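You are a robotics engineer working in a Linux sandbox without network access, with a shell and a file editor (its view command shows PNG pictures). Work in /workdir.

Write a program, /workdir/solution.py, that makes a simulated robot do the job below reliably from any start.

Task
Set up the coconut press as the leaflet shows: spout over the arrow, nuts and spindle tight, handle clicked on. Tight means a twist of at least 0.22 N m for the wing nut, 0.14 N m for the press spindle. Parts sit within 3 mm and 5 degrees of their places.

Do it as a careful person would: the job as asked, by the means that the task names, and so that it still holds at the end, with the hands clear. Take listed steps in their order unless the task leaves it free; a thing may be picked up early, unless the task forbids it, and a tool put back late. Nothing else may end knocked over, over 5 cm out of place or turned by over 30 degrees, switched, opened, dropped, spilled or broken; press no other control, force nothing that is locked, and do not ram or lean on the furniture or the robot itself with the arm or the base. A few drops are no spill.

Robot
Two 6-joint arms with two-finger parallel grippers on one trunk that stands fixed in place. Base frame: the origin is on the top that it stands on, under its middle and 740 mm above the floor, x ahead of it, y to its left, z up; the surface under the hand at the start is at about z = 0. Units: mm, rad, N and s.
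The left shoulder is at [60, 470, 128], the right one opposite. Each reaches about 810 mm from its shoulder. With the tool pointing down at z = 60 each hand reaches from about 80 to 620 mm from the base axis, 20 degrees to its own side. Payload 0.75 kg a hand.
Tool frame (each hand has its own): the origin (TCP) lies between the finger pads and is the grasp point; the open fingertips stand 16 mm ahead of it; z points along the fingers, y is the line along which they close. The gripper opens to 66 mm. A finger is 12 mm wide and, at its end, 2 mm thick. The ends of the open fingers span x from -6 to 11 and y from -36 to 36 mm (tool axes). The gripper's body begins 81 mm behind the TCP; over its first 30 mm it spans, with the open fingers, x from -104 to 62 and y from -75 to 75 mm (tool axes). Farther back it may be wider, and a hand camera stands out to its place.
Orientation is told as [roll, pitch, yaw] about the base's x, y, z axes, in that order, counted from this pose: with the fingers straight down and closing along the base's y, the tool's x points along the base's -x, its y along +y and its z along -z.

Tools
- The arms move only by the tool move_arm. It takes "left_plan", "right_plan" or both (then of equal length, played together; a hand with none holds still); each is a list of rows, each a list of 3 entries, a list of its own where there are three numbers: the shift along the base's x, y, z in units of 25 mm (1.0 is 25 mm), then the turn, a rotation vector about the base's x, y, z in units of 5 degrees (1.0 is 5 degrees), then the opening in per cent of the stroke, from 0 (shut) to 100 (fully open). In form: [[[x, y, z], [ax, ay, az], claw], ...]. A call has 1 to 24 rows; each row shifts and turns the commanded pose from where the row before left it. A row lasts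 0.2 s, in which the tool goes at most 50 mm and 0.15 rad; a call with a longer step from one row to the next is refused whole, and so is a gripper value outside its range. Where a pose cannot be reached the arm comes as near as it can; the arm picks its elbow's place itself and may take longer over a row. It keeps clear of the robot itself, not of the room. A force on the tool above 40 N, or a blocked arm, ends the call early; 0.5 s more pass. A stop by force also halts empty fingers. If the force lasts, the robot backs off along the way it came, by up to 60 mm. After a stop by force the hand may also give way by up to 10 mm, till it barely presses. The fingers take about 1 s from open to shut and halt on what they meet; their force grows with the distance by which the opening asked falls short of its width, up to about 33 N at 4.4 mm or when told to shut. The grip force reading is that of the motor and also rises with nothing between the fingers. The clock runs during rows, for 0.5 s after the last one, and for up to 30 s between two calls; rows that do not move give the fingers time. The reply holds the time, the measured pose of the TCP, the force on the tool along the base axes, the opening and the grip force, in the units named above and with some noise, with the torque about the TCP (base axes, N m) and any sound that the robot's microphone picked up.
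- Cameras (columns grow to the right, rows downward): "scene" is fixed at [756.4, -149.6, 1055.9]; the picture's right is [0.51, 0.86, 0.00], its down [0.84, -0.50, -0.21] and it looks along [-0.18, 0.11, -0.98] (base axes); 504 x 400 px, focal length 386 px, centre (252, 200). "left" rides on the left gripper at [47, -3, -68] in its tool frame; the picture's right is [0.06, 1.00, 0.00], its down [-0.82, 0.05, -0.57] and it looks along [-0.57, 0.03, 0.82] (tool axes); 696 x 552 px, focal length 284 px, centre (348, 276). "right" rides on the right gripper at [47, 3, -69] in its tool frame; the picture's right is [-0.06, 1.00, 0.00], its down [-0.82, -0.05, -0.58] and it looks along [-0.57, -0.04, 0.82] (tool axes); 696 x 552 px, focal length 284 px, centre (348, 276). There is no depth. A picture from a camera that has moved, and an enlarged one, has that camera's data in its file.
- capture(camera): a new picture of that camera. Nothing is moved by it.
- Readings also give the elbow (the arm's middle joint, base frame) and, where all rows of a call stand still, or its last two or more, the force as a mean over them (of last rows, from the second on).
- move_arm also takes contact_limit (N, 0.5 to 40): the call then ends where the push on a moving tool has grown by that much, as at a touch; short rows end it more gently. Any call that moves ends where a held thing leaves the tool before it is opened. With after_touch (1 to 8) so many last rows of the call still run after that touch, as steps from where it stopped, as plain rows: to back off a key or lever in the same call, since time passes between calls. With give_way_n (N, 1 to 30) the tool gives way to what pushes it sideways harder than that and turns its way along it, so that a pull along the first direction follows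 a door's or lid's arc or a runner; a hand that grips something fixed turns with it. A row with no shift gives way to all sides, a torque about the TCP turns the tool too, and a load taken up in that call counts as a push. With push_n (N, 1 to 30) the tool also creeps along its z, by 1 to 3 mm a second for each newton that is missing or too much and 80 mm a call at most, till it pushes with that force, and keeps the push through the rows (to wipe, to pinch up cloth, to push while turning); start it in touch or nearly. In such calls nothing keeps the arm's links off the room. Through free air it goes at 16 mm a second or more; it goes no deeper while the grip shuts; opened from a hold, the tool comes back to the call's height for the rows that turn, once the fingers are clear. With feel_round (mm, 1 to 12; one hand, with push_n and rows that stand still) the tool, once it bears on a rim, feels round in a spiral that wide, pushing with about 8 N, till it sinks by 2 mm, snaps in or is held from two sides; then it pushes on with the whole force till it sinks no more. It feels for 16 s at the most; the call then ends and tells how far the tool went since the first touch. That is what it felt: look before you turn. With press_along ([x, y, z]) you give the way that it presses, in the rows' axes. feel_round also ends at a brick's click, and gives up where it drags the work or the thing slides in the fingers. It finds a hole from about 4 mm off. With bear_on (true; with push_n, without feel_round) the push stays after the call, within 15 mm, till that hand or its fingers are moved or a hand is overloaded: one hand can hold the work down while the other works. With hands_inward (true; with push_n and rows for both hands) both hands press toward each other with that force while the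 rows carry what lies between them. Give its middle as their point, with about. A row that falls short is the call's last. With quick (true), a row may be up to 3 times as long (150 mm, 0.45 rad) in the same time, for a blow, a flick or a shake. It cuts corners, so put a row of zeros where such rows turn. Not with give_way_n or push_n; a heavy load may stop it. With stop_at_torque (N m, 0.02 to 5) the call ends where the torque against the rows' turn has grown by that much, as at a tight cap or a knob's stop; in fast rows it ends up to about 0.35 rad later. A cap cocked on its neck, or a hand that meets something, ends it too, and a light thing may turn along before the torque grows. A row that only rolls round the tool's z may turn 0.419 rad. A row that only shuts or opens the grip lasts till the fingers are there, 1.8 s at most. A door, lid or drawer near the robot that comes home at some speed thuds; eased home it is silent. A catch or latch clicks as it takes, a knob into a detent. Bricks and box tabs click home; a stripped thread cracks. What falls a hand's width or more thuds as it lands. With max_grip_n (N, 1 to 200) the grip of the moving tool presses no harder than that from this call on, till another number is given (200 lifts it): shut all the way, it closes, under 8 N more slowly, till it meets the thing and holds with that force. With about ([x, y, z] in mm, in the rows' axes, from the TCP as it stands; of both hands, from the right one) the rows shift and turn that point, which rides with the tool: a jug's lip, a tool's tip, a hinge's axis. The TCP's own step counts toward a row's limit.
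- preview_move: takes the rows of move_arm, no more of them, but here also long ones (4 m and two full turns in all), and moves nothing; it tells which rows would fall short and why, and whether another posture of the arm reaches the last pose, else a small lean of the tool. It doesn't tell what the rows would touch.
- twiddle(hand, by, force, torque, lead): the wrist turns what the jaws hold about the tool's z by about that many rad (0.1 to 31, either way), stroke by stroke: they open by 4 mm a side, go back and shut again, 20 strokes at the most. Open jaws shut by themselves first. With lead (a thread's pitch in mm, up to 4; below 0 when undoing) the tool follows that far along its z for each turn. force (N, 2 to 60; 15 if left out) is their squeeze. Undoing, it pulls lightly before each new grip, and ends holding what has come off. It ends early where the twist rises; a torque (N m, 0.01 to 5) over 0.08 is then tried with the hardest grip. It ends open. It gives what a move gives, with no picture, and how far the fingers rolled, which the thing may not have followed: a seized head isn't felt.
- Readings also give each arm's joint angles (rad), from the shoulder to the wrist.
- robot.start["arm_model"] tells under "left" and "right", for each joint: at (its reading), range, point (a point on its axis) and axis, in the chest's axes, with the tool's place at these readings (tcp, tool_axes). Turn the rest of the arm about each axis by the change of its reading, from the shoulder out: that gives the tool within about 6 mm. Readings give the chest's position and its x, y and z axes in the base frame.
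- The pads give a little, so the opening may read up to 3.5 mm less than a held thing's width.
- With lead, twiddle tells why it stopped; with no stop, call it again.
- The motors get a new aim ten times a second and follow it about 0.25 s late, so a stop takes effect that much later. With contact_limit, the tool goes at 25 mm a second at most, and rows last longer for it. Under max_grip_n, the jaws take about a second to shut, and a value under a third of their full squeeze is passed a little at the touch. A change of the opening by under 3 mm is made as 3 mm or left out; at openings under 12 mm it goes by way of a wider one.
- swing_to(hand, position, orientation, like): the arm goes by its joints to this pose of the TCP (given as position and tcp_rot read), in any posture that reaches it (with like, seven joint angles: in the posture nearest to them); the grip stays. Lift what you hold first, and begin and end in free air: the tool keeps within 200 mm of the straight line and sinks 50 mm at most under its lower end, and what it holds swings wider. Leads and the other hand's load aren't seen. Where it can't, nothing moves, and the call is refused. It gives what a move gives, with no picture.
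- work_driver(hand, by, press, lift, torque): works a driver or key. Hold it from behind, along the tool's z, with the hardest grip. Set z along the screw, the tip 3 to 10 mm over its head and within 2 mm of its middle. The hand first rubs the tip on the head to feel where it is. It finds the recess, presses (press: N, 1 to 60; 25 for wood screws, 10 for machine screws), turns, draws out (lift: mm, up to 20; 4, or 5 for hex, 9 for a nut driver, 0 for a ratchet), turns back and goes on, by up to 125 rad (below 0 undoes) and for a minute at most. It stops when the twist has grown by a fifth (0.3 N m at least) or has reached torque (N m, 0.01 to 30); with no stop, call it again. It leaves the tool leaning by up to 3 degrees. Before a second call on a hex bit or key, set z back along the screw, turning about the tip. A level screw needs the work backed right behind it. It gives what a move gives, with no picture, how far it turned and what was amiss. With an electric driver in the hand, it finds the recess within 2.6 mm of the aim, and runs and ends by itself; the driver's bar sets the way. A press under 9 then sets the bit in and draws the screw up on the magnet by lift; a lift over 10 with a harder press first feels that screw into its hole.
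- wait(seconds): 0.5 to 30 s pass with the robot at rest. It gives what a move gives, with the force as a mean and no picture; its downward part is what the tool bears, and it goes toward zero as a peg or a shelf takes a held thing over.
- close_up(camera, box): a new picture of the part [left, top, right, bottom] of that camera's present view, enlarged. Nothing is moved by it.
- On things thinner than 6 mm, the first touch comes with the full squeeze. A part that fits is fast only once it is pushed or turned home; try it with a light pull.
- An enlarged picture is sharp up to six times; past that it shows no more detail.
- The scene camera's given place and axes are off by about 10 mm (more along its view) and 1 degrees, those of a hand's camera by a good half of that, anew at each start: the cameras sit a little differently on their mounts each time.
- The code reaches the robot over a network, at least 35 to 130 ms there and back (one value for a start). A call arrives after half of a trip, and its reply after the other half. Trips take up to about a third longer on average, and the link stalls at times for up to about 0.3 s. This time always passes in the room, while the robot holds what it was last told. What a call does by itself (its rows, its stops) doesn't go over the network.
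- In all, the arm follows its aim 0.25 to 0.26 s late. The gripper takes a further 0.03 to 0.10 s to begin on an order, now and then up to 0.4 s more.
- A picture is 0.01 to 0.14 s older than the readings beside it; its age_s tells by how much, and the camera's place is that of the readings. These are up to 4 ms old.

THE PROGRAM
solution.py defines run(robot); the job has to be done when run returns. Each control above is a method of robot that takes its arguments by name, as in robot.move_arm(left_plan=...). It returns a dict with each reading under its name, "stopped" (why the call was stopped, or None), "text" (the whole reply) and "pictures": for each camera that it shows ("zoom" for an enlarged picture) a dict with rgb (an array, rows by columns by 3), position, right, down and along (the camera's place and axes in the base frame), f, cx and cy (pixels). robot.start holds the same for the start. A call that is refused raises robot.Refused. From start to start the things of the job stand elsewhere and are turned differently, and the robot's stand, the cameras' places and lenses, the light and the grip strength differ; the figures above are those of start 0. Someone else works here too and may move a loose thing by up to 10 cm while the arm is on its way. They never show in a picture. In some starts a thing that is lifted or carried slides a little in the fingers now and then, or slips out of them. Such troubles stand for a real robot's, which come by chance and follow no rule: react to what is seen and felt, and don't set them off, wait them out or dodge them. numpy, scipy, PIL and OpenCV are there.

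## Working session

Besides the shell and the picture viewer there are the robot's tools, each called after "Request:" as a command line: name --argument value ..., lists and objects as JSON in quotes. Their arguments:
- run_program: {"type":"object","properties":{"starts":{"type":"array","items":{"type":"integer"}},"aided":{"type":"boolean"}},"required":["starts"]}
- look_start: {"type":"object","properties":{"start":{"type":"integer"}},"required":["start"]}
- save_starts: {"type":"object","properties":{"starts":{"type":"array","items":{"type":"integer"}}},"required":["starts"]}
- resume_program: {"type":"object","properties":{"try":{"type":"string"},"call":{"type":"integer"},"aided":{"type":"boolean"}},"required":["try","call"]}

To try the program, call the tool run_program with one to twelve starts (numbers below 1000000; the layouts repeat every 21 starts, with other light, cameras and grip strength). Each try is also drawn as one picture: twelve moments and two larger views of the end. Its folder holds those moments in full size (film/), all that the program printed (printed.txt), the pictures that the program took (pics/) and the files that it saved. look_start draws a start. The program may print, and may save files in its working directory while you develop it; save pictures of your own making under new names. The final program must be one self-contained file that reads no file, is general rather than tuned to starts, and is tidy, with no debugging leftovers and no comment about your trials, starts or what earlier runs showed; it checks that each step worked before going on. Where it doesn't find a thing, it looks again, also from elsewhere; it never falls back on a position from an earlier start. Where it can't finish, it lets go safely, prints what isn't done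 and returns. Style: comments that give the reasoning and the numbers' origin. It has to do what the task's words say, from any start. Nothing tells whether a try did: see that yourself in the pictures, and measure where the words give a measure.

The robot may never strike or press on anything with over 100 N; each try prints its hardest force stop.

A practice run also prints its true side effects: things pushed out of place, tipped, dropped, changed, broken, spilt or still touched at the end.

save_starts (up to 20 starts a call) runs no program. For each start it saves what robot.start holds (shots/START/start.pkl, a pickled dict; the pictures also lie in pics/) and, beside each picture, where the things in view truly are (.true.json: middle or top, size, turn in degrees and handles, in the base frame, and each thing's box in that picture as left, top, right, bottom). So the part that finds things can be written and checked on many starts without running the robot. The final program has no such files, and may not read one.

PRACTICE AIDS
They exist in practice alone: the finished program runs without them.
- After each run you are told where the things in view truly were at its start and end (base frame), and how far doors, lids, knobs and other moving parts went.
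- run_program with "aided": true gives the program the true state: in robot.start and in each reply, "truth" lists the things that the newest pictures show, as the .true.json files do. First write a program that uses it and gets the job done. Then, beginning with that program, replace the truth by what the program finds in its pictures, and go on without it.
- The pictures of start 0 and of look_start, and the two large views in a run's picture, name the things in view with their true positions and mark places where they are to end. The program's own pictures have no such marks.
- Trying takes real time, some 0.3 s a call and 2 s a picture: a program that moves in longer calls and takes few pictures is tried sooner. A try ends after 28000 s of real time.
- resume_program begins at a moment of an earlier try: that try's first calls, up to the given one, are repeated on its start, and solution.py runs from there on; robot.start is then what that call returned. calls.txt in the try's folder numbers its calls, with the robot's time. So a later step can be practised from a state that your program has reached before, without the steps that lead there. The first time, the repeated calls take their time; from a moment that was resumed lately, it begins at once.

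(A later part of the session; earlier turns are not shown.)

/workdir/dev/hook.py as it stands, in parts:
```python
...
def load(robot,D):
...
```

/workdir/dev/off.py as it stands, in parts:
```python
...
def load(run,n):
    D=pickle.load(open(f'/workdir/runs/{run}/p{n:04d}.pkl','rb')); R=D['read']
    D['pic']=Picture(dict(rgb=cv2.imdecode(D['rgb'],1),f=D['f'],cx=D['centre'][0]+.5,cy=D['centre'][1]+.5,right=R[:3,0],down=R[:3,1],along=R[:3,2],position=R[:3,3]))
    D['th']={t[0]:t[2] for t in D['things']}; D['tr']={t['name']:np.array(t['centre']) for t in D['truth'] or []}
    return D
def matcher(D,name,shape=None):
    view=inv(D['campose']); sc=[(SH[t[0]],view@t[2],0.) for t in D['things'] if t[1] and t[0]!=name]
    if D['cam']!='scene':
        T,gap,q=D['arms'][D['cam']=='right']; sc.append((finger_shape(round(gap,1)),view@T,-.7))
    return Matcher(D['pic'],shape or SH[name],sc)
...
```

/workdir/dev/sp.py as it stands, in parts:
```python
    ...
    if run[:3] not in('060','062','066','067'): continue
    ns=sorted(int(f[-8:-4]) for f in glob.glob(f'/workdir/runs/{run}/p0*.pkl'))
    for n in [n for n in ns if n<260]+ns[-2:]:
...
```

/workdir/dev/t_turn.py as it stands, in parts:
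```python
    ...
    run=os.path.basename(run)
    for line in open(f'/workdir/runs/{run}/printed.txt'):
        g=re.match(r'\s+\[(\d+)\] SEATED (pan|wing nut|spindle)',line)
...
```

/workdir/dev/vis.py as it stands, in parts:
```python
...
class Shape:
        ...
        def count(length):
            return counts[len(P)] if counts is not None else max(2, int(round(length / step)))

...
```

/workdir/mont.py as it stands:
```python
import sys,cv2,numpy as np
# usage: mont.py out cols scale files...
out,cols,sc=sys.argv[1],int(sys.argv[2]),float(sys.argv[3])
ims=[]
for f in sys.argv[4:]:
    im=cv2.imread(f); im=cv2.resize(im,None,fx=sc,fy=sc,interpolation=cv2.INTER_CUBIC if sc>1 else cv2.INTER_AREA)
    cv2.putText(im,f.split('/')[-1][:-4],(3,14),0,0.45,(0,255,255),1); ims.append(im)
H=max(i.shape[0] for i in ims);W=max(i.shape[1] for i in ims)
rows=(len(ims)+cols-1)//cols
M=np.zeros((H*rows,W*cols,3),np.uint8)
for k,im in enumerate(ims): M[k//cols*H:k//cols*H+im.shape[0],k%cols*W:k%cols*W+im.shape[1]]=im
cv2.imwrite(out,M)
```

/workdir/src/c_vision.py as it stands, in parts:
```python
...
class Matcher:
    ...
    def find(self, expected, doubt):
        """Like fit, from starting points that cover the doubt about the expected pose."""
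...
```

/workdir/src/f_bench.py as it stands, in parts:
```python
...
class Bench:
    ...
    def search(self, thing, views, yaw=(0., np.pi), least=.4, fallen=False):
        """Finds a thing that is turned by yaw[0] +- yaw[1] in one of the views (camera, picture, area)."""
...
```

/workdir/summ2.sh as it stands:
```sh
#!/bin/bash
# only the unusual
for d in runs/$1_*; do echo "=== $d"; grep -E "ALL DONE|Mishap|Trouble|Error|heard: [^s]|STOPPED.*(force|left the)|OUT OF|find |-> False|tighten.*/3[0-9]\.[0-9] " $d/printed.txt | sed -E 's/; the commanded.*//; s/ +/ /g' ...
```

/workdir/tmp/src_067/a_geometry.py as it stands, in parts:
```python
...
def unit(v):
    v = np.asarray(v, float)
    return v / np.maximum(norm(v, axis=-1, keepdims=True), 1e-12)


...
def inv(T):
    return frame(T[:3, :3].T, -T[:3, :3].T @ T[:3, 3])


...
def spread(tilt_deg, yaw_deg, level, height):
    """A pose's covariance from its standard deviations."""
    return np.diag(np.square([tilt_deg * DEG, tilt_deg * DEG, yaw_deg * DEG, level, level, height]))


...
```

Request:
run_program --starts '[87,72,74,75,76,77,79,80,81,82,84,85]' --aided true

```text
start 87: the program ran to its end; ended at 1331 s after 910 calls; force stops 0; side effects: none; picture: runs/069_start87/film.png
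truly, at the start (base frame, mm): coconut press base middle [524.0, -23.0, 80.0], turned 100.0 degrees; drip pan middle [593.0, -272.0, 23.0], turned -27.0 degrees; pierced basket middle [394.0, -362.0, 45.0], turned 81.0 degrees; grated coconut bundle middle [412.0, -460.0, 38.0], turned 73.0 degrees; pressing plate middle [546.0, -423.0, 28.0], turned 4.0 degrees; cross beam middle [647.0, 223.0, 41.0], turned 92.0 degrees; wing nut middle [570.0, 155.0, 40.0], turned 92.0 degrees; wing nut middle [567.0, 230.0, 40.0], turned 92.0 degrees; press spindle middle [485.0, 297.0, 49.0], turned 92.0 degrees; red press handle middle [469.0, 186.0, 37.0], turned 92.0 degrees; coconut press leaflet middle [210.0, -19.0, 133.0], turned 88.0 degrees; press parts board middle [530.0, -335.0, 5.0], turned 90.0 degrees
truly, at the end (base frame, mm): coconut press base middle [375.0, -28.0, 80.0], turned 87.0 degrees; drip pan middle [388.0, -29.0, 31.0], turned 87.0 degrees; pierced basket middle [374.0, -27.0, 57.0], turned 108.0 degrees; grated coconut bundle middle [376.0, -28.0, 50.0], turned 103.0 degrees; pressing plate middle [375.0, -28.0, 95.0], turned 41.0 degrees; cross beam middle [375.0, -28.0, 145.0], turned 87.0 degrees; wing nut middle [378.0, 44.0, 162.0], turned 30.0 degrees; wing nut middle [371.0, -100.0, 162.0], turned 16.0 degrees; press spindle middle [375.0, -28.0, 158.0], turned -18.0 degrees; red press handle middle [375.0, -28.0, 196.0], turned 162.0 degrees; press parts board middle [530.0, -335.0, 5.0], turned 90.0 degrees; press parts rack middle [547.0, 239.0, 15.0], turned 92.0 degrees

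start 72: the program ran to its end; ended at 1306 s after 885 calls; force stops 0; side effects: none; picture: runs/069_start72/film.png
truly, at the start (base frame, mm): coconut press base middle [506.0, 76.0, 80.0], turned 88.0 degrees; drip pan middle [653.0, -348.0, 23.0], turned 16.0 degrees; pierced basket middle [518.0, -332.0, 45.0], turned -175.0 degrees; grated coconut bundle middle [563.0, -150.0, 38.0], turned 39.0 degrees; pressing plate middle [368.0, -304.0, 24.0], turned -102.0 degrees; cross beam middle [646.0, 321.0, 41.0], turned 93.0 degrees; wing nut middle [570.0, 251.0, 40.0], turned 93.0 degrees; wing nut middle [566.0, 326.0, 40.0], turned 93.0 degrees; press spindle middle [482.0, 392.0, 49.0], turned 93.0 degrees; red press handle middle [468.0, 281.0, 37.0], turned 93.0 degrees; coconut press leaflet middle [186.0, 83.0, 133.0], turned 91.0 degrees; press parts board middle [537.0, -251.0, 5.0], turned 88.0 degrees; press parts rack middle [545.0, 335.0, 15.0], turned 93.0 degrees
truly, at the end (base frame, mm): coconut press base middle [359.0, 27.0, 80.0], turned 92.0 degrees; drip pan middle [373.0, 28.0, 31.0], turned 92.0 degrees; pierced basket middle [360.0, 27.0, 57.0], turned -93.0 degrees; grated coconut bundle middle [358.0, 26.0, 50.0], turned 73.0 degrees; pressing plate middle [359.0, 27.0, 95.0], turned -176.0 degrees; cross beam middle [358.0, 27.0, 145.0], turned 92.0 degrees; wing nut middle [356.0, 99.0, 162.0], turned 18.0 degrees; wing nut middle [362.0, -45.0, 162.0], turned 5.0 degrees; press spindle middle [358.0, 27.0, 158.0], turned 33.0 degrees; red press handle middle [358.0, 27.0, 196.0], turned 124.0 degrees; press parts rack middle [545.0, 335.0, 15.0], turned 93.0 degrees; press parts board middle [537.0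, -251.0, 5.0], turned 88.0 degrees

start 74: the program ran to its end; ended at 1315 s after 851 calls; force stops 0; side effects: none; picture: runs/069_start74/film.png
truly, at the start (base frame, mm): coconut press base middle [505.0, 75.0, 80.0], turned 92.0 degrees; drip pan middle [591.0, -173.0, 23.0], turned -99.0 degrees; pierced basket middle [409.0, -368.0, 43.0], turned -63.0 degrees; grated coconut bundle middle [640.0, 36.0, 28.0], turned 32.0 degrees; pressing plate middle [597.0, -340.0, 28.0], turned -153.0 degrees; cross beam middle [640.0, 310.0, 41.0], turned 88.0 degrees; wing nut middle [558.0, 248.0, 40.0], turned 88.0 degrees; wing nut middle [561.0, 323.0, 40.0], turned 88.0 degrees; press spindle middle [484.0, 396.0, 49.0], turned 88.0 degrees; red press handle middle [459.0, 287.0, 37.0], turned 88.0 degrees; coconut press leaflet middle [193.0, 74.0, 133.0], turned 89.0 degrees; press parts board middle [530.0, -235.0, 5.0], turned 90.0 degrees
truly, at the end (base frame, mm): coconut press base middle [361.0, 33.0, 80.0], turned 88.0 degrees; drip pan middle [376.0, 33.0, 31.0], turned 88.0 degrees; pierced basket middle [361.0, 34.0, 57.0], turned 129.0 degrees; grated coconut bundle middle [363.0, 34.0, 50.0], turned -47.0 degrees; pressing plate middle [361.0, 33.0, 95.0], turned 157.0 degrees; cross beam middle [361.0, 34.0, 145.0], turned 87.0 degrees; wing nut middle [364.0, 105.0, 162.0], turned 29.0 degrees; wing nut middle [359.0, -39.0, 162.0], turned 12.0 degrees; press spindle middle [361.0, 34.0, 158.0], turned 58.0 degrees; red press handle middle [361.0, 34.0, 196.0], turned 148.0 degrees; press parts rack middle [541.0, 334.0, 15.0], turned 88.0 degrees; press parts board middle [530.0, -235.0, 5.0], turned 90.0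 degrees

start 75: the program ran to its end; ended at 1195 s after 774 calls; force stops 0; side effects: none; picture: runs/069_start75/film.png
truly, at the start (base frame, mm): coconut press base middle [527.0, 70.0, 80.0], turned 97.0 degrees; drip pan middle [573.0, -202.0, 23.0], turned 175.0 degrees; pierced basket middle [480.0, -328.0, 45.0], turned 89.0 degrees; grated coconut bundle middle [384.0, -326.0, 28.0], turned 16.0 degrees; pressing plate middle [573.0, -356.0, 28.0], turned 102.0 degrees; cross beam middle [653.0, 313.0, 41.0], turned 85.0 degrees; wing nut middle [567.0, 256.0, 40.0], turned 85.0 degrees; wing nut middle [574.0, 331.0, 40.0], turned 85.0 degrees; press spindle middle [501.0, 408.0, 49.0], turned 85.0 degrees; red press handle middle [471.0, 300.0, 37.0], turned 85.0 degrees; coconut press leaflet middle [178.0, 47.0, 133.0], turned 86.0 degrees; press parts board middle [566.0, -259.0, 5.0], turned 89.0 degrees
truly, at the end (base frame, mm): coconut press base middle [348.0, 30.0, 80.0], turned 86.0 degrees; drip pan middle [363.0, 30.0, 31.0], turned 86.0 degrees; pierced basket middle [347.0, 31.0, 57.0], turned 160.0 degrees; pressing plate middle [347.0, 31.0, 95.0], turned 158.0 degrees; cross beam middle [348.0, 31.0, 145.0], turned 86.0 degrees; wing nut middle [353.0, 102.0, 162.0], turned 26.0 degrees; wing nut middle [343.0, -41.0, 162.0], turned 19.0 degrees; press spindle middle [348.0, 31.0, 158.0], turned 70.0 degrees; red press handle middle [348.0, 31.0, 196.0], turned 158.0 degrees; press parts rack middle [555.0, 342.0, 15.0], turned 85.0 degrees; press parts board middle [566.0, -259.0, 5.0], turned 89.0 degrees

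start 76: the program ran to its end; ended at 1298 s after 836 calls; force stops 0; side effects: none; picture: runs/069_start76/film.png
truly, at the start (base frame, mm): coconut press base middle [511.0, 76.0, 80.0], turned 93.0 degrees; drip pan middle [635.0, -149.0, 23.0], turned -87.0 degrees; pierced basket middle [367.0, -299.0, 41.0], turned 63.0 degrees; grated coconut bundle middle [462.0, -194.0, 38.0], turned 88.0 degrees; pressing plate middle [569.0, -347.0, 28.0], turned -14.0 degrees; cross beam middle [659.0, 330.0, 41.0], turned 88.0 degrees; wing nut middle [577.0, 267.0, 40.0], turned 88.0 degrees; wing nut middle [580.0, 342.0, 40.0], turned 88.0 degrees; press spindle middle [502.0, 414.0, 49.0], turned 88.0 degrees; red press handle middle [479.0, 305.0, 37.0], turned 88.0 degrees; coconut press leaflet middle [182.0, 47.0, 133.0], turned 94.0 degrees; press parts board middle [545.0, -257.0, 5.0], turned 88.0 degrees
truly, at the end (base frame, mm): coconut press base middle [354.0, 36.0, 80.0], turned 92.0 degrees; drip pan middle [369.0, 36.0, 31.0], turned 93.0 degrees; pierced basket middle [355.0, 36.0, 57.0], turned -12.0 degrees; pressing plate middle [354.0, 35.0, 95.0], turned 33.0 degrees; cross beam middle [355.0, 36.0, 145.0], turned 92.0 degrees; wing nut middle [351.0, 108.0, 162.0], turned 24.0 degrees; wing nut middle [357.0, -36.0, 162.0], turned 1.0 degrees; press spindle middle [355.0, 36.0, 158.0], turned 44.0 degrees; red press handle middle [355.0, 36.0, 196.0], turned 133.0 degrees; press parts rack middle [560.0, 353.0, 15.0], turned 88.0 degrees; press parts board middle [545.0, -257.0, 5.0], turned 88.0 degrees

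start 77: the program ran to its end; ended at 1216 s after 818 calls; force stops 0; side effects: none; picture: runs/069_start77/film.png
truly, at the start (base frame, mm): coconut press base middle [519.0, 77.0, 80.0], turned 87.0 degrees; drip pan middle [604.0, -168.0, 23.0], turned 100.0 degrees; pierced basket middle [405.0, -316.0, 45.0], turned -85.0 degrees; grated coconut bundle middle [499.0, -329.0, 38.0], turned -122.0 degrees; pressing plate middle [631.0, -348.0, 28.0], turned -93.0 degrees; cross beam middle [628.0, 312.0, 41.0], turned 88.0 degrees; wing nut middle [545.0, 250.0, 40.0], turned 88.0 degrees; wing nut middle [548.0, 325.0, 40.0], turned 88.0 degrees; press spindle middle [470.0, 397.0, 49.0], turned 88.0 degrees; red press handle middle [447.0, 288.0, 37.0], turned 88.0 degrees; coconut press leaflet middle [188.0, 48.0, 133.0], turned 96.0 degrees; press parts board middle [533.0, -270.0, 5.0], turned 92.0 degrees; press parts rack middle [528.0, 335.0, 15.0], turned 88.0 degrees
truly, at the end (base frame, mm): coconut press base middle [362.0, 30.0, 80.0], turned 97.0 degrees; drip pan middle [376.0, 32.0, 31.0], turned 97.0 degrees; pierced basket middle [362.0, 31.0, 57.0], turned 16.0 degrees; pressing plate middle [362.0, 30.0, 95.0], turned -40.0 degrees; cross beam middle [362.0, 30.0, 145.0], turned 98.0 degrees; wing nut middle [371.0, -41.0, 162.0], turned 9.0 degrees; wing nut middle [353.0, 101.0, 162.0], turned 25.0 degrees; press spindle middle [362.0, 30.0, 158.0], turned 38.0 degrees; red press handle middle [362.0, 30.0, 196.0], turned 128.0 degrees; press parts rack middle [528.0, 335.0, 15.0], turned 88.0 degrees; press parts board middle [533.0, -270.0, 5.0], turned 92.0 degrees

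start 79: the program ran to its end; ended at 1462 s after 956 calls; force stops 0; side effects: none; picture: runs/069_start79/film.png
truly, at the start (base frame, mm): coconut press base middle [519.0, 87.0, 80.0], turned 90.0 degrees; drip pan middle [657.0, -183.0, 23.0], turned 36.0 degrees; pierced basket middle [418.0, -281.0, 45.0], turned -60.0 degrees; grated coconut bundle middle [461.0, -188.0, 38.0], turned 87.0 degrees; pressing plate middle [567.0, -336.0, 28.0], turned -113.0 degrees; cross beam middle [652.0, 322.0, 41.0], turned 91.0 degrees; wing nut middle [573.0, 256.0, 40.0], turned 91.0 degrees; wing nut middle [572.0, 331.0, 40.0], turned 91.0 degrees; press spindle middle [491.0, 400.0, 49.0], turned 91.0 degrees; red press handle middle [473.0, 290.0, 37.0], turned 91.0 degrees; coconut press leaflet middle [196.0, 58.0, 133.0], turned 88.0 degrees; press parts board middle [542.0, -253.0, 5.0], turned 87.0 degrees
truly, at the end (base frame, mm): coconut press base middle [363.0, 28.0, 80.0], turned 88.0 degrees; drip pan middle [377.0, 26.0, 31.0], turned 88.0 degrees; pierced basket middle [363.0, 27.0, 57.0], turned 12.0 degrees; grated coconut bundle middle [364.0, 26.0, 50.0], turned 149.0 degrees; pressing plate middle [363.0, 28.0, 95.0], turned -158.0 degrees; cross beam middle [363.0, 29.0, 145.0], turned 88.0 degrees; wing nut middle [365.0, 100.0, 162.0], turned 24.0 degrees; wing nut middle [360.0, -44.0, 162.0], turned -2.0 degrees; press spindle middle [363.0, 29.0, 158.0], turned 57.0 degrees; red press handle middle [363.0, 29.0, 196.0], turned 146.0 degrees; press parts rack middle [552.0, 341.0, 15.0], turned 91.0 degrees; press parts board middle [542.0, -253.0, 5.0], turned 87.0 degrees

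start 80: the program ran to its end; ended at 1158 s after 777 calls; force stops 0; side effects: none; picture: runs/069_start80/film.png
truly, at the start (base frame, mm): coconut press base middle [513.0, 69.0, 80.0], turned 95.0 degrees; drip pan middle [662.0, -174.0, 23.0], turned 104.0 degrees; pierced basket middle [420.0, -343.0, 45.0], turned 87.0 degrees; grated coconut bundle middle [510.0, -338.0, 38.0], turned -42.0 degrees; pressing plate middle [619.0, -348.0, 28.0], turned 43.0 degrees; cross beam middle [658.0, 334.0, 41.0], turned 91.0 degrees; wing nut middle [578.0, 268.0, 40.0], turned 91.0 degrees; wing nut middle [577.0, 343.0, 40.0], turned 91.0 degrees; press spindle middle [497.0, 412.0, 49.0], turned 91.0 degrees; red press handle middle [478.0, 302.0, 37.0], turned 91.0 degrees; coconut press leaflet middle [202.0, 80.0, 133.0], turned 91.0 degrees; press parts board middle [543.0, -245.0, 5.0], turned 88.0 degrees; press parts rack middle [557.0, 353.0, 15.0], turned 91.0 degrees
truly, at the end (base frame, mm): coconut press base middle [368.0, 27.0, 80.0], turned 90.0 degrees; drip pan middle [382.0, 26.0, 31.0], turned 90.0 degrees; pierced basket middle [368.0, 26.0, 57.0], turned -167.0 degrees; grated coconut bundle middle [369.0, 26.0, 50.0], turned -41.0 degrees; pressing plate middle [369.0, 26.0, 95.0], turned 85.0 degrees; cross beam middle [368.0, 28.0, 145.0], turned 90.0 degrees; wing nut middle [368.0, -45.0, 162.0], turned 1.0 degrees; wing nut middle [368.0, 99.0, 162.0], turned 17.0 degrees; press spindle middle [368.0, 28.0, 158.0], turned 28.0 degrees; red press handle middle [368.0, 28.0, 196.0], turned 119.0 degrees; press parts rack middle [557.0, 353.0, 15.0], turned 91.0 degrees; press parts board middle [543.0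, -245.0, 5.0], turned 88.0 degrees

start 81: the program ran to its end; ended at 1159 s after 779 calls; force stops 0; side effects: none; picture: runs/069_start81/film.png
truly, at the start (base frame, mm): coconut press base middle [509.0, 55.0, 80.0], turned 85.0 degrees; drip pan middle [549.0, -157.0, 23.0], turned -18.0 degrees; pierced basket middle [469.0, -301.0, 45.0], turned -16.0 degrees; grated coconut bundle middle [347.0, -306.0, 28.0], turned -167.0 degrees; pressing plate middle [562.0, -339.0, 28.0], turned 96.0 degrees; cross beam middle [642.0, 287.0, 41.0], turned 89.0 degrees; wing nut middle [560.0, 223.0, 40.0], turned 89.0 degrees; wing nut middle [562.0, 298.0, 40.0], turned 89.0 degrees; press spindle middle [483.0, 370.0, 49.0], turned 89.0 degrees; red press handle middle [461.0, 260.0, 37.0], turned 89.0 degrees; coconut press leaflet middle [187.0, 49.0, 133.0], turned 87.0 degrees; press parts board middle [530.0, -235.0, 5.0], turned 90.0 degrees
truly, at the end (base frame, mm): coconut press base middle [359.0, 27.0, 80.0], turned 87.0 degrees; drip pan middle [374.0, 27.0, 31.0], turned 86.0 degrees; pierced basket middle [358.0, 27.0, 57.0], turned 88.0 degrees; grated coconut bundle middle [359.0, 26.0, 50.0], turned 156.0 degrees; pressing plate middle [359.0, 27.0, 95.0], turned 150.0 degrees; cross beam middle [359.0, 28.0, 145.0], turned 87.0 degrees; wing nut middle [363.0, 99.0, 162.0], turned 32.0 degrees; wing nut middle [355.0, -45.0, 162.0], turned -2.0 degrees; press spindle middle [359.0, 28.0, 158.0], turned 11.0 degrees; red press handle middle [358.0, 28.0, 196.0], turned 103.0 degrees; press parts rack middle [542.0, 309.0, 15.0], turned 89.0 degrees; press parts board middle [530.0, -235.0, 5.0], turned 90.0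 degrees

start 82: the program ran to its end; ended at 1341 s after 938 calls; force stops 0; side effects: none; picture: runs/069_start82/film.png
truly, at the start (base frame, mm): coconut press base middle [515.0, 67.0, 80.0], turned 96.0 degrees; drip pan middle [637.0, -161.0, 23.0], turned -153.0 degrees; pierced basket middle [382.0, -298.0, 45.0], turned -133.0 degrees; grated coconut bundle middle [517.0, -184.0, 38.0], turned -88.0 degrees; pressing plate middle [593.0, -318.0, 28.0], turned -104.0 degrees; cross beam middle [654.0, 304.0, 41.0], turned 88.0 degrees; wing nut middle [571.0, 242.0, 40.0], turned 88.0 degrees; wing nut middle [574.0, 317.0, 40.0], turned 88.0 degrees; press spindle middle [497.0, 390.0, 49.0], turned 88.0 degrees; red press handle middle [473.0, 281.0, 37.0], turned 88.0 degrees; coconut press leaflet middle [185.0, 39.0, 133.0], turned 95.0 degrees; press parts rack middle [555.0, 328.0, 15.0], turned 88.0 degrees; press parts board middle [530.0, -235.0, 5.0], turned 90.0 degrees
truly, at the end (base frame, mm): coconut press base middle [359.0, 22.0, 80.0], turned 94.0 degrees; drip pan middle [373.0, 23.0, 31.0], turned 94.0 degrees; pierced basket middle [360.0, 22.0, 57.0], turned -114.0 degrees; grated coconut bundle middle [359.0, 22.0, 50.0], turned -81.0 degrees; pressing plate middle [360.0, 22.0, 95.0], turned -56.0 degrees; cross beam middle [360.0, 22.0, 145.0], turned 94.0 degrees; wing nut middle [364.0, -50.0, 162.0], turned 19.0 degrees; wing nut middle [354.0, 94.0, 162.0], turned 21.0 degrees; press spindle middle [360.0, 22.0, 158.0], turned 32.0 degrees; red press handle middle [360.0, 22.0, 196.0], turned 122.0 degrees; press parts rack middle [555.0, 328.0, 15.0], turned 88.0 degrees; press parts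 board middle [530.0, -235.0, 5.0], turned 90.0 degrees

start 84: the program ran to its end; ended at 1296 s after 862 calls; force stops 0; side effects: none; picture: runs/069_start84/film.png
truly, at the start (base frame, mm): coconut press base middle [500.0, 50.0, 80.0], turned 90.0 degrees; drip pan middle [614.0, -185.0, 23.0], turned 90.0 degrees; pierced basket middle [363.0, -310.0, 40.0], turned 53.0 degrees; grated coconut bundle middle [635.0, -81.0, 28.0], turned 158.0 degrees; pressing plate middle [571.0, -330.0, 28.0], turned -142.0 degrees; cross beam middle [639.0, 299.0, 41.0], turned 84.0 degrees; wing nut middle [553.0, 243.0, 40.0], turned 84.0 degrees; wing nut middle [561.0, 318.0, 40.0], turned 84.0 degrees; press spindle middle [489.0, 396.0, 49.0], turned 84.0 degrees; red press handle middle [457.0, 289.0, 37.0], turned 84.0 degrees; coconut press leaflet middle [186.0, 49.0, 133.0], turned 89.0 degrees; press parts board middle [544.0, -240.0, 5.0], turned 90.0 degrees; press parts rack middle [542.0, 330.0, 15.0], turned 84.0 degrees
truly, at the end (base frame, mm): coconut press base middle [354.0, 24.0, 80.0], turned 90.0 degrees; drip pan middle [370.0, 24.0, 31.0], turned 89.0 degrees; pierced basket middle [355.0, 25.0, 57.0], turned 157.0 degrees; grated coconut bundle middle [352.0, 24.0, 50.0], turned 144.0 degrees; pressing plate middle [354.0, 24.0, 95.0], turned -97.0 degrees; cross beam middle [355.0, 23.0, 145.0], turned 90.0 degrees; wing nut middle [354.0, 96.0, 162.0], turned 19.0 degrees; wing nut middle [354.0, -48.0, 162.0], turned 19.0 degrees; press spindle middle [355.0, 23.0, 158.0], turned 71.0 degrees; red press handle middle [355.0, 23.0, 196.0], turned 160.0 degrees; press parts rack middle [542.0, 330.0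, 15.0], turned 84.0 degrees; press parts board middle [544.0, -240.0, 5.0], turned 90.0 degrees

start 85: the program ran to its end; ended at 1201 s after 852 calls; force stops 0; side effects: none; picture: runs/069_start85/film.png
truly, at the start (base frame, mm): coconut press base middle [530.0, 59.0, 80.0], turned 88.0 degrees; drip pan middle [599.0, -180.0, 23.0], turned 90.0 degrees; pierced basket middle [399.0, -335.0, 45.0], turned -38.0 degrees; grated coconut bundle middle [646.0, -292.0, 38.0], turned 78.0 degrees; pressing plate middle [527.0, -306.0, 28.0], turned 15.0 degrees; cross beam middle [656.0, 329.0, 41.0], turned 92.0 degrees; wing nut middle [578.0, 262.0, 40.0], turned 92.0 degrees; wing nut middle [576.0, 336.0, 40.0], turned 92.0 degrees; press spindle middle [493.0, 404.0, 49.0], turned 92.0 degrees; red press handle middle [477.0, 293.0, 37.0], turned 92.0 degrees; coconut press leaflet middle [178.0, 41.0, 133.0], turned 88.0 degrees; press parts board middle [530.0, -235.0, 5.0], turned 90.0 degrees
truly, at the end (base frame, mm): coconut press base middle [349.0, 23.0, 80.0], turned 88.0 degrees; drip pan middle [363.0, 22.0, 31.0], turned 89.0 degrees; pierced basket middle [349.0, 22.0, 57.0], turned 68.0 degrees; pressing plate middle [350.0, 23.0, 95.0], turned 43.0 degrees; cross beam middle [349.0, 23.0, 145.0], turned 88.0 degrees; wing nut middle [347.0, -49.0, 162.0], turned 17.0 degrees; wing nut middle [351.0, 95.0, 162.0], turned 32.0 degrees; press spindle middle [349.0, 23.0, 158.0], turned 26.0 degrees; red press handle middle [349.0, 23.0, 196.0], turned 116.0 degrees; press parts rack middle [555.0, 346.0, 15.0], turned 92.0 degrees; press parts board middle [530.0, -235.0, 5.0], turned 90.0 degrees
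```

```bash
cd /workdir && ./summ2.sh 069; grep -h "spout" runs/069*/printed.txt | cut -c1-36 | tr -s ' ' | tr '\n' ';'
```

```text
=== runs/069_start72
Mishap: the basket is not where it was.
[133] find basket
 [152] STOPPED stopped in row 10 (right hand): the held thing left the tool
 [152] heard: thud
Mishap: the right arm was stopped in row 10 (right hand): the held thing left the tool
[158] find basket
ALL DONE
=== runs/069_start74
Mishap: the pan is not where it was.
[99] find pan
ALL DONE
=== runs/069_start75
Mishap: the wing nut is not where it was.
[306] find wing nut
ALL DONE
=== runs/069_start76
Mishap: the wing nut is not where it was.
[500] find wing nut
ALL DONE
=== runs/069_start77
ALL DONE
=== runs/069_start79
[40] find handle
Mishap: the bundle does not lie in the basket.
[275] find bundle
Mishap: the bundle is out of reach.
[316] find bundle
Mishap: the bundle is out of reach.
[332] find bundle
ALL DONE
=== runs/069_start80
ALL DONE
=== runs/069_start81
ALL DONE
=== runs/069_start82
ALL DONE
=== runs/069_start84
ALL DONE
=== runs/069_start85
ALL DONE
=== runs/069_start87
ALL DONE
 spout seen n 31 score 0.49 err [; spout seen n 38 score 0.51 err [; spout seen n 30 score 0.52 err [; spout seen n 28 score 0.48 err [; spout seen n 30 score 0.48 err [; spout seen n 32 score 0.54 err [; spout seen n 32 score 0.47 err [; spout seen n 30 score 0.45 err [; spout seen n 30 score 0.41 err [; spout seen n 36 score 0.60 err [; spout seen n 36 score 0.55 err [; spout seen n 26 score 0.48 err [; spout seen n 28 score 0.37 err [; spout seen n 38 score 0.42 err [; spout seen n 36 score 0.55 err [; spout seen n 38 score 0.53 err [; spout seen n 36 score 0.47 err [; spout seen n 40 score 0.53 err [; spout seen n 38 score 0.55 err [; spout seen n 36 score 0.57 err [; spout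 seen n 38 score 0.51 err [; spout seen n 32 score 0.50 err [; spout seen n 32 score 0.45 err [; spout NOT seen n 21 score 0.04; spout seen n 42 score 0.48 err [; spout seen n 30 score 0.37 err [;
```

```bash
cd /workdir; sed -n '/== 2basket/,/== 3bundle/p' runs/069_start79/printed.txt | cut -c1-170 | grep -v "search bundle False" | head -50; grep -h "sees bundle" runs/06[679]*/printed.txt | awk '{print $5}' | sort -n | awk '{a[NR]=$1} END{for(i=1;i<=25;i++) printf a[i]" "; print "median",a[int(NR/2)],NR}'
```

```text
== 2basket done at call 203, sim 344s real 537s
[203] take bundle right lean 25/0 at [ 458.  -190.6   10. ]
   [208] right sees bundle 0.75 n138 moved [ 0.3 -1.1 -0. ] [1.  2.2 1.4] err [-2.4 -0.8  0.1] yaw 0.0 tilt 0.2/0
   gap 55.7 3.7
   [220] r tilt 0.5 yaw 0.0 off 4.6 h 149.0 xy [-1.1 -4.5] f [3.7, 7.1, 1.8]
   [223] r tilt 0.2 yaw 0.0 off 0.5 h 77.1 xy [-0.6  0.1] f [2.0, 4.2, 1.1]
   [227] r tilt 0.2 yaw 0.0 off 2.1 h 39.4 xy [-1.2 -1.8] f [0.4, 0.3, 0.5]
   [229] r tilt 0.4 yaw 0.0 off 0.4 h 37.4 xy [ 0.5 -0.2] f [0.1, 2.0, 0.9]
   [235] right sees bundle 0.57 n73 moved [ 0. -0.  0.] [-4.4 -0.  -0.3] err [-3.4 -1.9 -0.5] yaw 0.0 tilt 0.0/0
   drag [-0.2  3.8] TRUE rel [ 0. -3. 50.] yaw 62.0 tilt 0
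   [250] right sees bundle 0.56 n53 moved [ 0. -0.  0.] [-1.4 -0.5  0.9] err [-2.8 -1.2 -0.4] yaw 0.0 tilt 0.0/0
   drag [-1.   0.8] TRUE rel [ 0. -1. 50.] yaw 62.0 tilt 0
   [269] right sees bundle 0.28 n59 NO moved [ 0.  0. -0.] [ 3.2  4.9 -0.3] err [ 0.7 -1.1 -0.5] yaw 0.0 tilt 0.0/0
Mishap: the bundle does not lie in the basket.
[269] recover
[275] find bundle
   [281] left sees bundle 0.33 n59 NO moved [-3.3 -2.5 -0.1] [-0.4 -1.7 -4.8] err [-14.8 -17.1  -4. ] yaw 0.0 tilt 90.0/0
   [289] left sees bundle 0.36 n64 NO moved [ 2.7 -7.2 -0.1] [ 3.  -1.3 -8.2] err [-16.8 -16.9  -4. ] yaw 0.0 tilt 90.0/0
   [298] right sees bundle 0.03 n114 NO moved [ 0.8  1.4 -0. ] [-1.2 -0.7  0.6] err [ 52.3 -64.8  -4. ] yaw 0.0 tilt 89.9/0
   [307] left sees bundle 0.77 n143 moved [ 0.5 -0.2  0.2] [ 5.1  2.4 -8.5] err [-7.6 -3.6  2.3] yaw 0.0 tilt 2.4/0
   found [352.5  24.3  24.8]  err [-7.6 -3.6  2.3] yaw 0.0 tilt 2.4/0
   [309] left sees bundle 0.41 n117 moved [-3.  -0.4 -0. ] [-4.3 -1.7 -4. ] err [-9.6 -4.   1.8] yaw 0.0 tilt 2.0/0
   [309] left sees base 0.50 n147 moved [ 0.2  0.1 -0. ] [-0.9  2.3  0.9] err [-3.7 -1.4 -0. ] yaw 0.3 tilt 0.0/0
   [309] SEATED bundle tilt 1.9 yaw 0.0 off 8.7 h 1.3 xy [-2.9  7.9] TRUE rel [-4.  0. 50.] yaw 62.0 tilt 0
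Mishap: the bundle is out of reach.
[309] recover
[316] find bundle
   [322] left sees bundle 0.74 n140 moved [-2.3  0.5  0.1] [ 2.5 -4.5 -8.6] err [-7.9 -1.2  1.3] yaw 0.0 tilt 1.8/0
   found [351.   25.9  23.8]  err [-7.9 -1.2  1.3] yaw 0.0 tilt 1.8/0
   [325] left sees bundle 0.42 n131 moved [ 0.3 -1.8 -0. ] [-2.4 -0.3 -5.8] err [-9.7 -1.6  1. ] yaw 0.0 tilt 0.2/0
   [325] left sees base 0.53 n157 moved [ 0.2 -0.   0. ] [0.5 2.1 0.3] err [-3.9 -1.4  0. ] yaw 0.3 tilt 0.0/0
   [325] SEATED bundle tilt 0.2 yaw 0.0 off 8.4 h 1.0 xy [-0.8  8.3] TRUE rel [-4.  0. 50.] yaw 62.0 tilt 0
Mishap: the bundle is out of reach.
[325] recover
[332] find bundle
   [338] left sees bundle 0.76 n142 moved [-1.9  1.7  0. ] [ 1.4 -4.4 -9. ] err [-5.3 -1.9  0.3] yaw 0.0 tilt 2.6/0
   found [352.9  25.1  22.8]  err [-5.3 -1.9  0.3] yaw 0.0 tilt 2.6/0
   [343] left sees bundle 0.59 n99 moved [ 0.1  0.2 -0. ] [0.1 4.6 1.1] err [-3.7 -1.2 -0.4] yaw 0.0 tilt 0.0/0
   drag [ 3.4 -0.6] TRUE rel [-4.  0. 50.] yaw 62.0 tilt 0
   [360] left sees bundle 0.51 n118 moved [-0. -0. -0.] [-2.1  0.3  1.2] err [-4.3 -0.2 -0.4] yaw 0.0 tilt 0.0/0
   drag [0.6 1. ] TRUE rel [ 0. -3. 50.] yaw 62.0 tilt 0
   [378] left sees bundle 0.56 n92 moved [-0. -0.  0.] [2.  1.8 0.9] err [-3.5 -1.8 -0.4] yaw 0.0 tilt 0.0/0
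   drag [ 1.7 -2.5] TRUE rel [-2.  2. 50.] yaw 61.0 tilt 0
   [404] left sees bundle 0.55 n105 moved [ 0.  0. -0.] [-0.8 -0.4  1.5] err [-4.8 -0.2 -0.4] yaw 0.0 tilt 0.0/0
   centred tilt 0.0 yaw 0.0 off 0.7 h 0.2 xy [-0.7 -0.1]  TRUE rel [ 1. -2. 50.] yaw 61.0 tilt 0
== 3bundle done at call 404, sim 684s real 917s
0.03 0.08 0.28 0.29 0.33 0.34 0.36 0.36 0.38 0.41 0.41 0.41 0.42 0.46 0.46 0.47 0.49 0.50 0.50 0.51 0.51 0.51 0.51 0.51 0.52 median 0.62 172
```

```bash
cd /workdir && cat > dev/bs.py <<'E'
import pickle,glob,re,sys,numpy as np
for d in sorted(sum([glob.glob(f'/workdir/runs/{r}_*') for r in sys.argv[1:]],[])):
    t=open(d+'/printed.txt').read(); m=re.search(r'== 3bundle done at call (\d+)',t)
    if not m: continue
    n=int(m[1]); fs=sorted(glob.glob(d+'/p0*.pkl')+glob.glob(d+'/p1*.pkl')); out=[]
    for f in [f for f in fs if int(f[-8:-4])>=n]:
        tr={x['name']:np.array(x['centre'][:2]) for x in pickle.load(open(f,'rb'))['truth']}
        if all(k in tr for k in('grated coconut bundle','pierced basket','coconut press base')):
            out.append(np.r_[tr['grated coconut bundle']-tr['coconut press base'],tr['grated coconut bundle']-tr['pierced basket']].astype(int))
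    est=re.search(r'centred .*off ([\d.]+) .*xy (\[.*?\])',t)
    print(d[-11:],'drags',t.count('   drag ['),'est',est[1],out[0],out[-1],'max %.1f'%max(np.hypot(*out[-1][:2]),np.hypot(*out[-1][2:])))
E
python dev/bs.py 066 067 069; python mont.py tmp/m.png 3 0.66 runs/069_start79/o0235.jpg runs/069_start79/o0250.jpg runs/069_start79/o0269.jpg runs/069_start79/o0360.jpg runs/069_start79/o0378.jpg runs/069_start79/o0404.jpg; sed -n '/def drag/,/^    def [a-z]*(/p;/def settle/,/^    def [a-z_]*(/p;/def press/,/^    def [a-z_]*(/p;/def relax/,/^    def [a-z_]*(/p' src/e_arm.py
```

```text
066_start56 drags 2 est 0.8 [-2  1 -2  1] [-2  1 -2  2] max 2.8
066_start57 drags 2 est 0.5 [ 0  0  0 -1] [ 0  0  0 -1] max 1.0
066_start58 drags 1 est 0.6 [ 0  0 -1 -1] [ 0  0 -1 -1] max 1.4
066_start59 drags 2 est 0.7 [-1 -1 -1  0] [ 0 -1  0  0] max 1.0
066_start60 drags 2 est 1.2 [ 0  1 -1  0] [ 0  1 -1  0] max 1.0
066_start61 drags 2 est 1.1 [ 1 -1  2  1] [ 1 -1  1 -1] max 1.4
066_start63 drags 2 est 0.1 [0 0 0 0] [ 0  0 -1  0] max 1.0
066_start64 drags 3 est 1.2 [-1  1  0  1] [-1  1 -1  1] max 1.4
066_start65 drags 1 est 1.0 [0 0 0 1] [0 0 0 1] max 1.0
066_start66 drags 3 est 1.4 [-2  0 -1  0] [-1  0  0  0] max 1.0
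066_start67 drags 2 est 1.0 [0 0 0 1] [0 0 0 0] max 0.0
066_start68 drags 3 est 0.6 [1 0 1 1] [1 0 1 0] max 1.0
067_start69 drags 5 est 1.1 [2 1 1 1] [2 1 0 0] max 2.2
067_start70 drags 2 est 1.0 [ 0  1 -1  0] [0 1 1 2] max 2.2
067_start71 drags 3 est 0.9 [-1  0  0  0] [-1  1  0  1] max 1.4
067_start73 drags 1 est 0.4 [-1 -1 -1  0] [-2 -2 -2 -1] max 2.8
067_start78 drags 4 est 1.0 [0 1 0 1] [0 1 0 1] max 1.0
067_start87 drags 2 est 1.2 [ 0 -1  0 -1] [ 0 -1  0 -1] max 1.0
069_start72 drags 4 est 0.7 [-1 -1 -2  0] [-1 -1 -2 -1] max 2.2
069_start74 drags 1 est 1.0 [1 1 0 0] [2 1 2 0] max 2.2
069_start75 drags 0 est 0.5 [0 0 1 0] [ 0  0  1 -1] max 1.4
069_start76 drags 3 est 0.9 [ 1 -1  1 -1] [ 1 -1  0 -1] max 1.4
069_start77 drags 1 est 0.8 [1 0 0 0] [ 1  0  1 -1] max 1.4
069_start79 drags 5 est 0.7 [ 1 -2  0  0] [ 1 -2  1 -1] max 2.2
069_start80 drags 3 est 1.3 [ 1 -1  1  0] [ 1 -1  1  0] max 1.4
069_start81 drags 1 est 1.0 [ 0 -1  1 -1] [ 0 -1  1 -1] max 1.4
069_start82 drags 5 est 0.6 [ 0  0 -1  0] [ 0  0 -1  0] max 1.0
069_start84 drags 3 est 1.1 [-2  0 -2  0] [-2  0 -3 -1] max 3.2
069_start85 drags 4 est 0.8 [-1  0  1  2] [-1  0 -1  1] max 1.4
069_start87 drags 4 est 0.7 [1 1 2 0] [ 1  0  2 -1] max 2.2
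    def settle(self, goal, body=None, within=(1., 1.5, 1., 2.), tries=8):
        """Brings the tool, or a body that it holds, to the goal. within: tilt, yaw (deg), level, height (mm).

        A joint that moves lands about 0.002 rad off, so each step moves only those joints that
        gain more than that; for the last millimetre these are mostly the wrist's.
        """
        body, scale = body or self.tool, np.sqrt(np.diag(spread(*within)))
        for attempt in range(tries + 1):
            at = body.pose()
            miss = np.r_[at[:3, :3] @ numbers(inv(at) @ goal)[:3], (goal - at)[:3, 3]] / scale
            worst = max(norm(miss[:2]), abs(miss[2]), norm(miss[3:5]), abs(miss[5]))
            if worst <= 1 or attempt == tries:
                return worst <= 1
            J = adjoint(shift(*-at[:3, 3])) @ self.links.twists() / scale[:, None]
            steps = []
            for choice in range(1, 64):
                moving = (choice >> np.arange(6)) % 2
                step = np.linalg.lstsq(J * moving, miss, rcond=None)[0] * moving
                steps.append((norm(J @ step - miss) ** 2 + norm(J * moving * .002) ** 2, step))
            step = min(steps, key=lambda s: s[0])[1]
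            self.follow([self.links.q + step / max(np.abs(step).max() / .15, 1)])

    def anchor(self):
    def press(self, force, rows, **options):
        """Has the robot press down for so many rows."""
        self.send([self.aim] * rows, push_n=force, press_along=[0, 0, -1], **options)

    def drag(self, T, way):
    def drag(self, T, way):
        """Comes down to touch at T and moves on by way. With the aim 4 mm too low, it presses with about 3 N."""
        self.line(shift(z=16) @ T, 8.)
        for z in (16, 5, 1.5):
            self.settle(shift(z=z) @ T, within=(2., 3., 2., 1.))
        start, lead = self.pose(), (T[2, 3] - 4 - self.pose()[2, 3]) * UP
        for _ in range(16):
            self.line(shift(*lead) @ start, 3., free=False)
            miss = (way + (start - self.pose())[:3, 3]) * (1, 1, 0)
            if miss @ unit(way) < .4:
                break
            lead += .6 * miss + .5 * unit(way)
        self.relax()

    def rolled(self, angle, step=.4):
    def relax(self):
        """Takes the load off the tool, so that it doesn't spring when the fingers open."""
        self.play([self.links.q + self.sag])

    def grip(self, gap, then=(), **options):
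```

View /workdir/tmp/m.png

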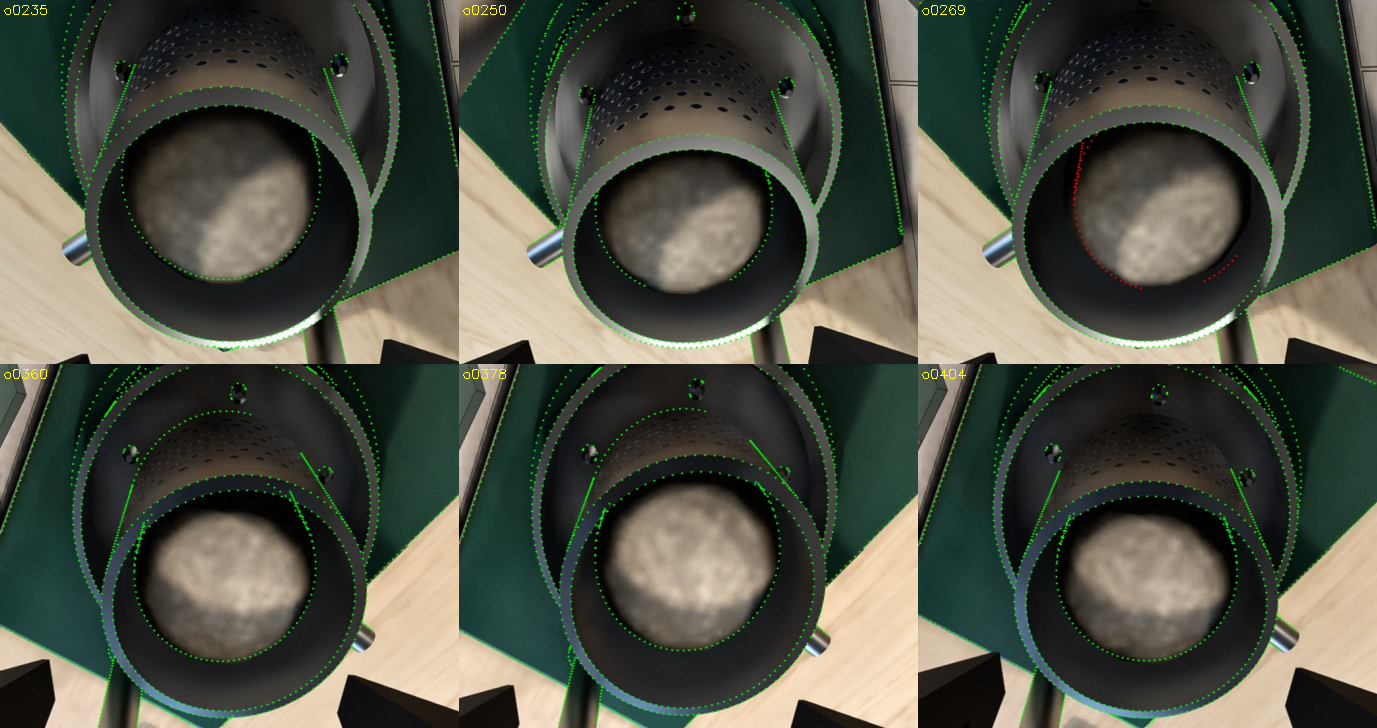

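```bash
cd /workdir && sed -n '/def bundle_shape/,/^def /p' src/b_shapes.py && cat > dev/bb.py <<'E'
from off import *
import os,re
rows=[]
for run in sorted(os.listdir('/workdir/runs')):
    if run[:3] not in sys.argv[1:]: continue
    t=open(f'/workdir/runs/{run}/printed.txt').read()
    for n in sorted(int(f[-8:-4]) for f in glob.glob(f'/workdir/runs/{run}/p0*.pkl')):
        if n>520: break
        D=pickle.load(open(f'/workdir/runs/{run}/p{n:04d}.pkl','rb')); th={t[0]:t[2] for t in D['things']}
        if D['cam']=='scene' or norm((inv(th['base'])@th['bundle'])[:2,3])>1e-6: continue
        D=load(run,n); V=inv(D['campose']); dd={t[0]:t[3] for t in D['things']}
        if 'grated coconut bundle' not in D['tr']: continue
        sb,B,_=matcher(D,'base').find(V@th['base'],3*dd['base']); sk,K,_=matcher(D,'basket').find(V@th['basket'],3*dd['basket'])
        K0=K@inv(th['basket'])@th['bundle']
        s,T,_=matcher(D,'bundle').find(K0,3*spread(.1,1,3,.3))
        est=th['basket'][:3,:3]@(inv(K)@T)[:3,3]; tru=D['tr']['grated coconut bundle']-D['tr']['pierced basket']
        c=(D['campose']-th['bundle'])[:3,3]; u=unit(c[:2]); e=(est-tru)[:2]
        rows.append((s,e@u,u[0]*e[1]-u[1]*e[0],*e,norm(c[:2]),c[2]-55))
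R=np.array(rows); np.set_printoptions(precision=2); print(len(R),'share, toward cam, across, x, y, cam off, cam h'); print(R.mean(0),R.std(0),R.min(0),R.max(0),sep='\n')
E
cd dev && python bb.py 066 067 069
```

```text
def bundle_shape():
    s = Shape()
    s.cylinder(28, 8, 46.5, foot=False, top=False)
    s.tube(24, 0, 54)
    s.ring(28.4, 42)
    s.ring(28, 53.9, fillet=8.)
    return s


def plate_shape():
108 share, toward cam, across, x, y, cam off, cam h
[  0.55   0.03  -0.01   0.05  -0.08  68.1  111.01]
[0.07 0.96 0.58 0.83 0.76 9.69 9.36]
[ 0.24 -4.87 -2.77 -1.9  -1.53 49.25 93.51]
[  0.66   1.88   1.66   4.2    4.48  94.66 130.68]
```

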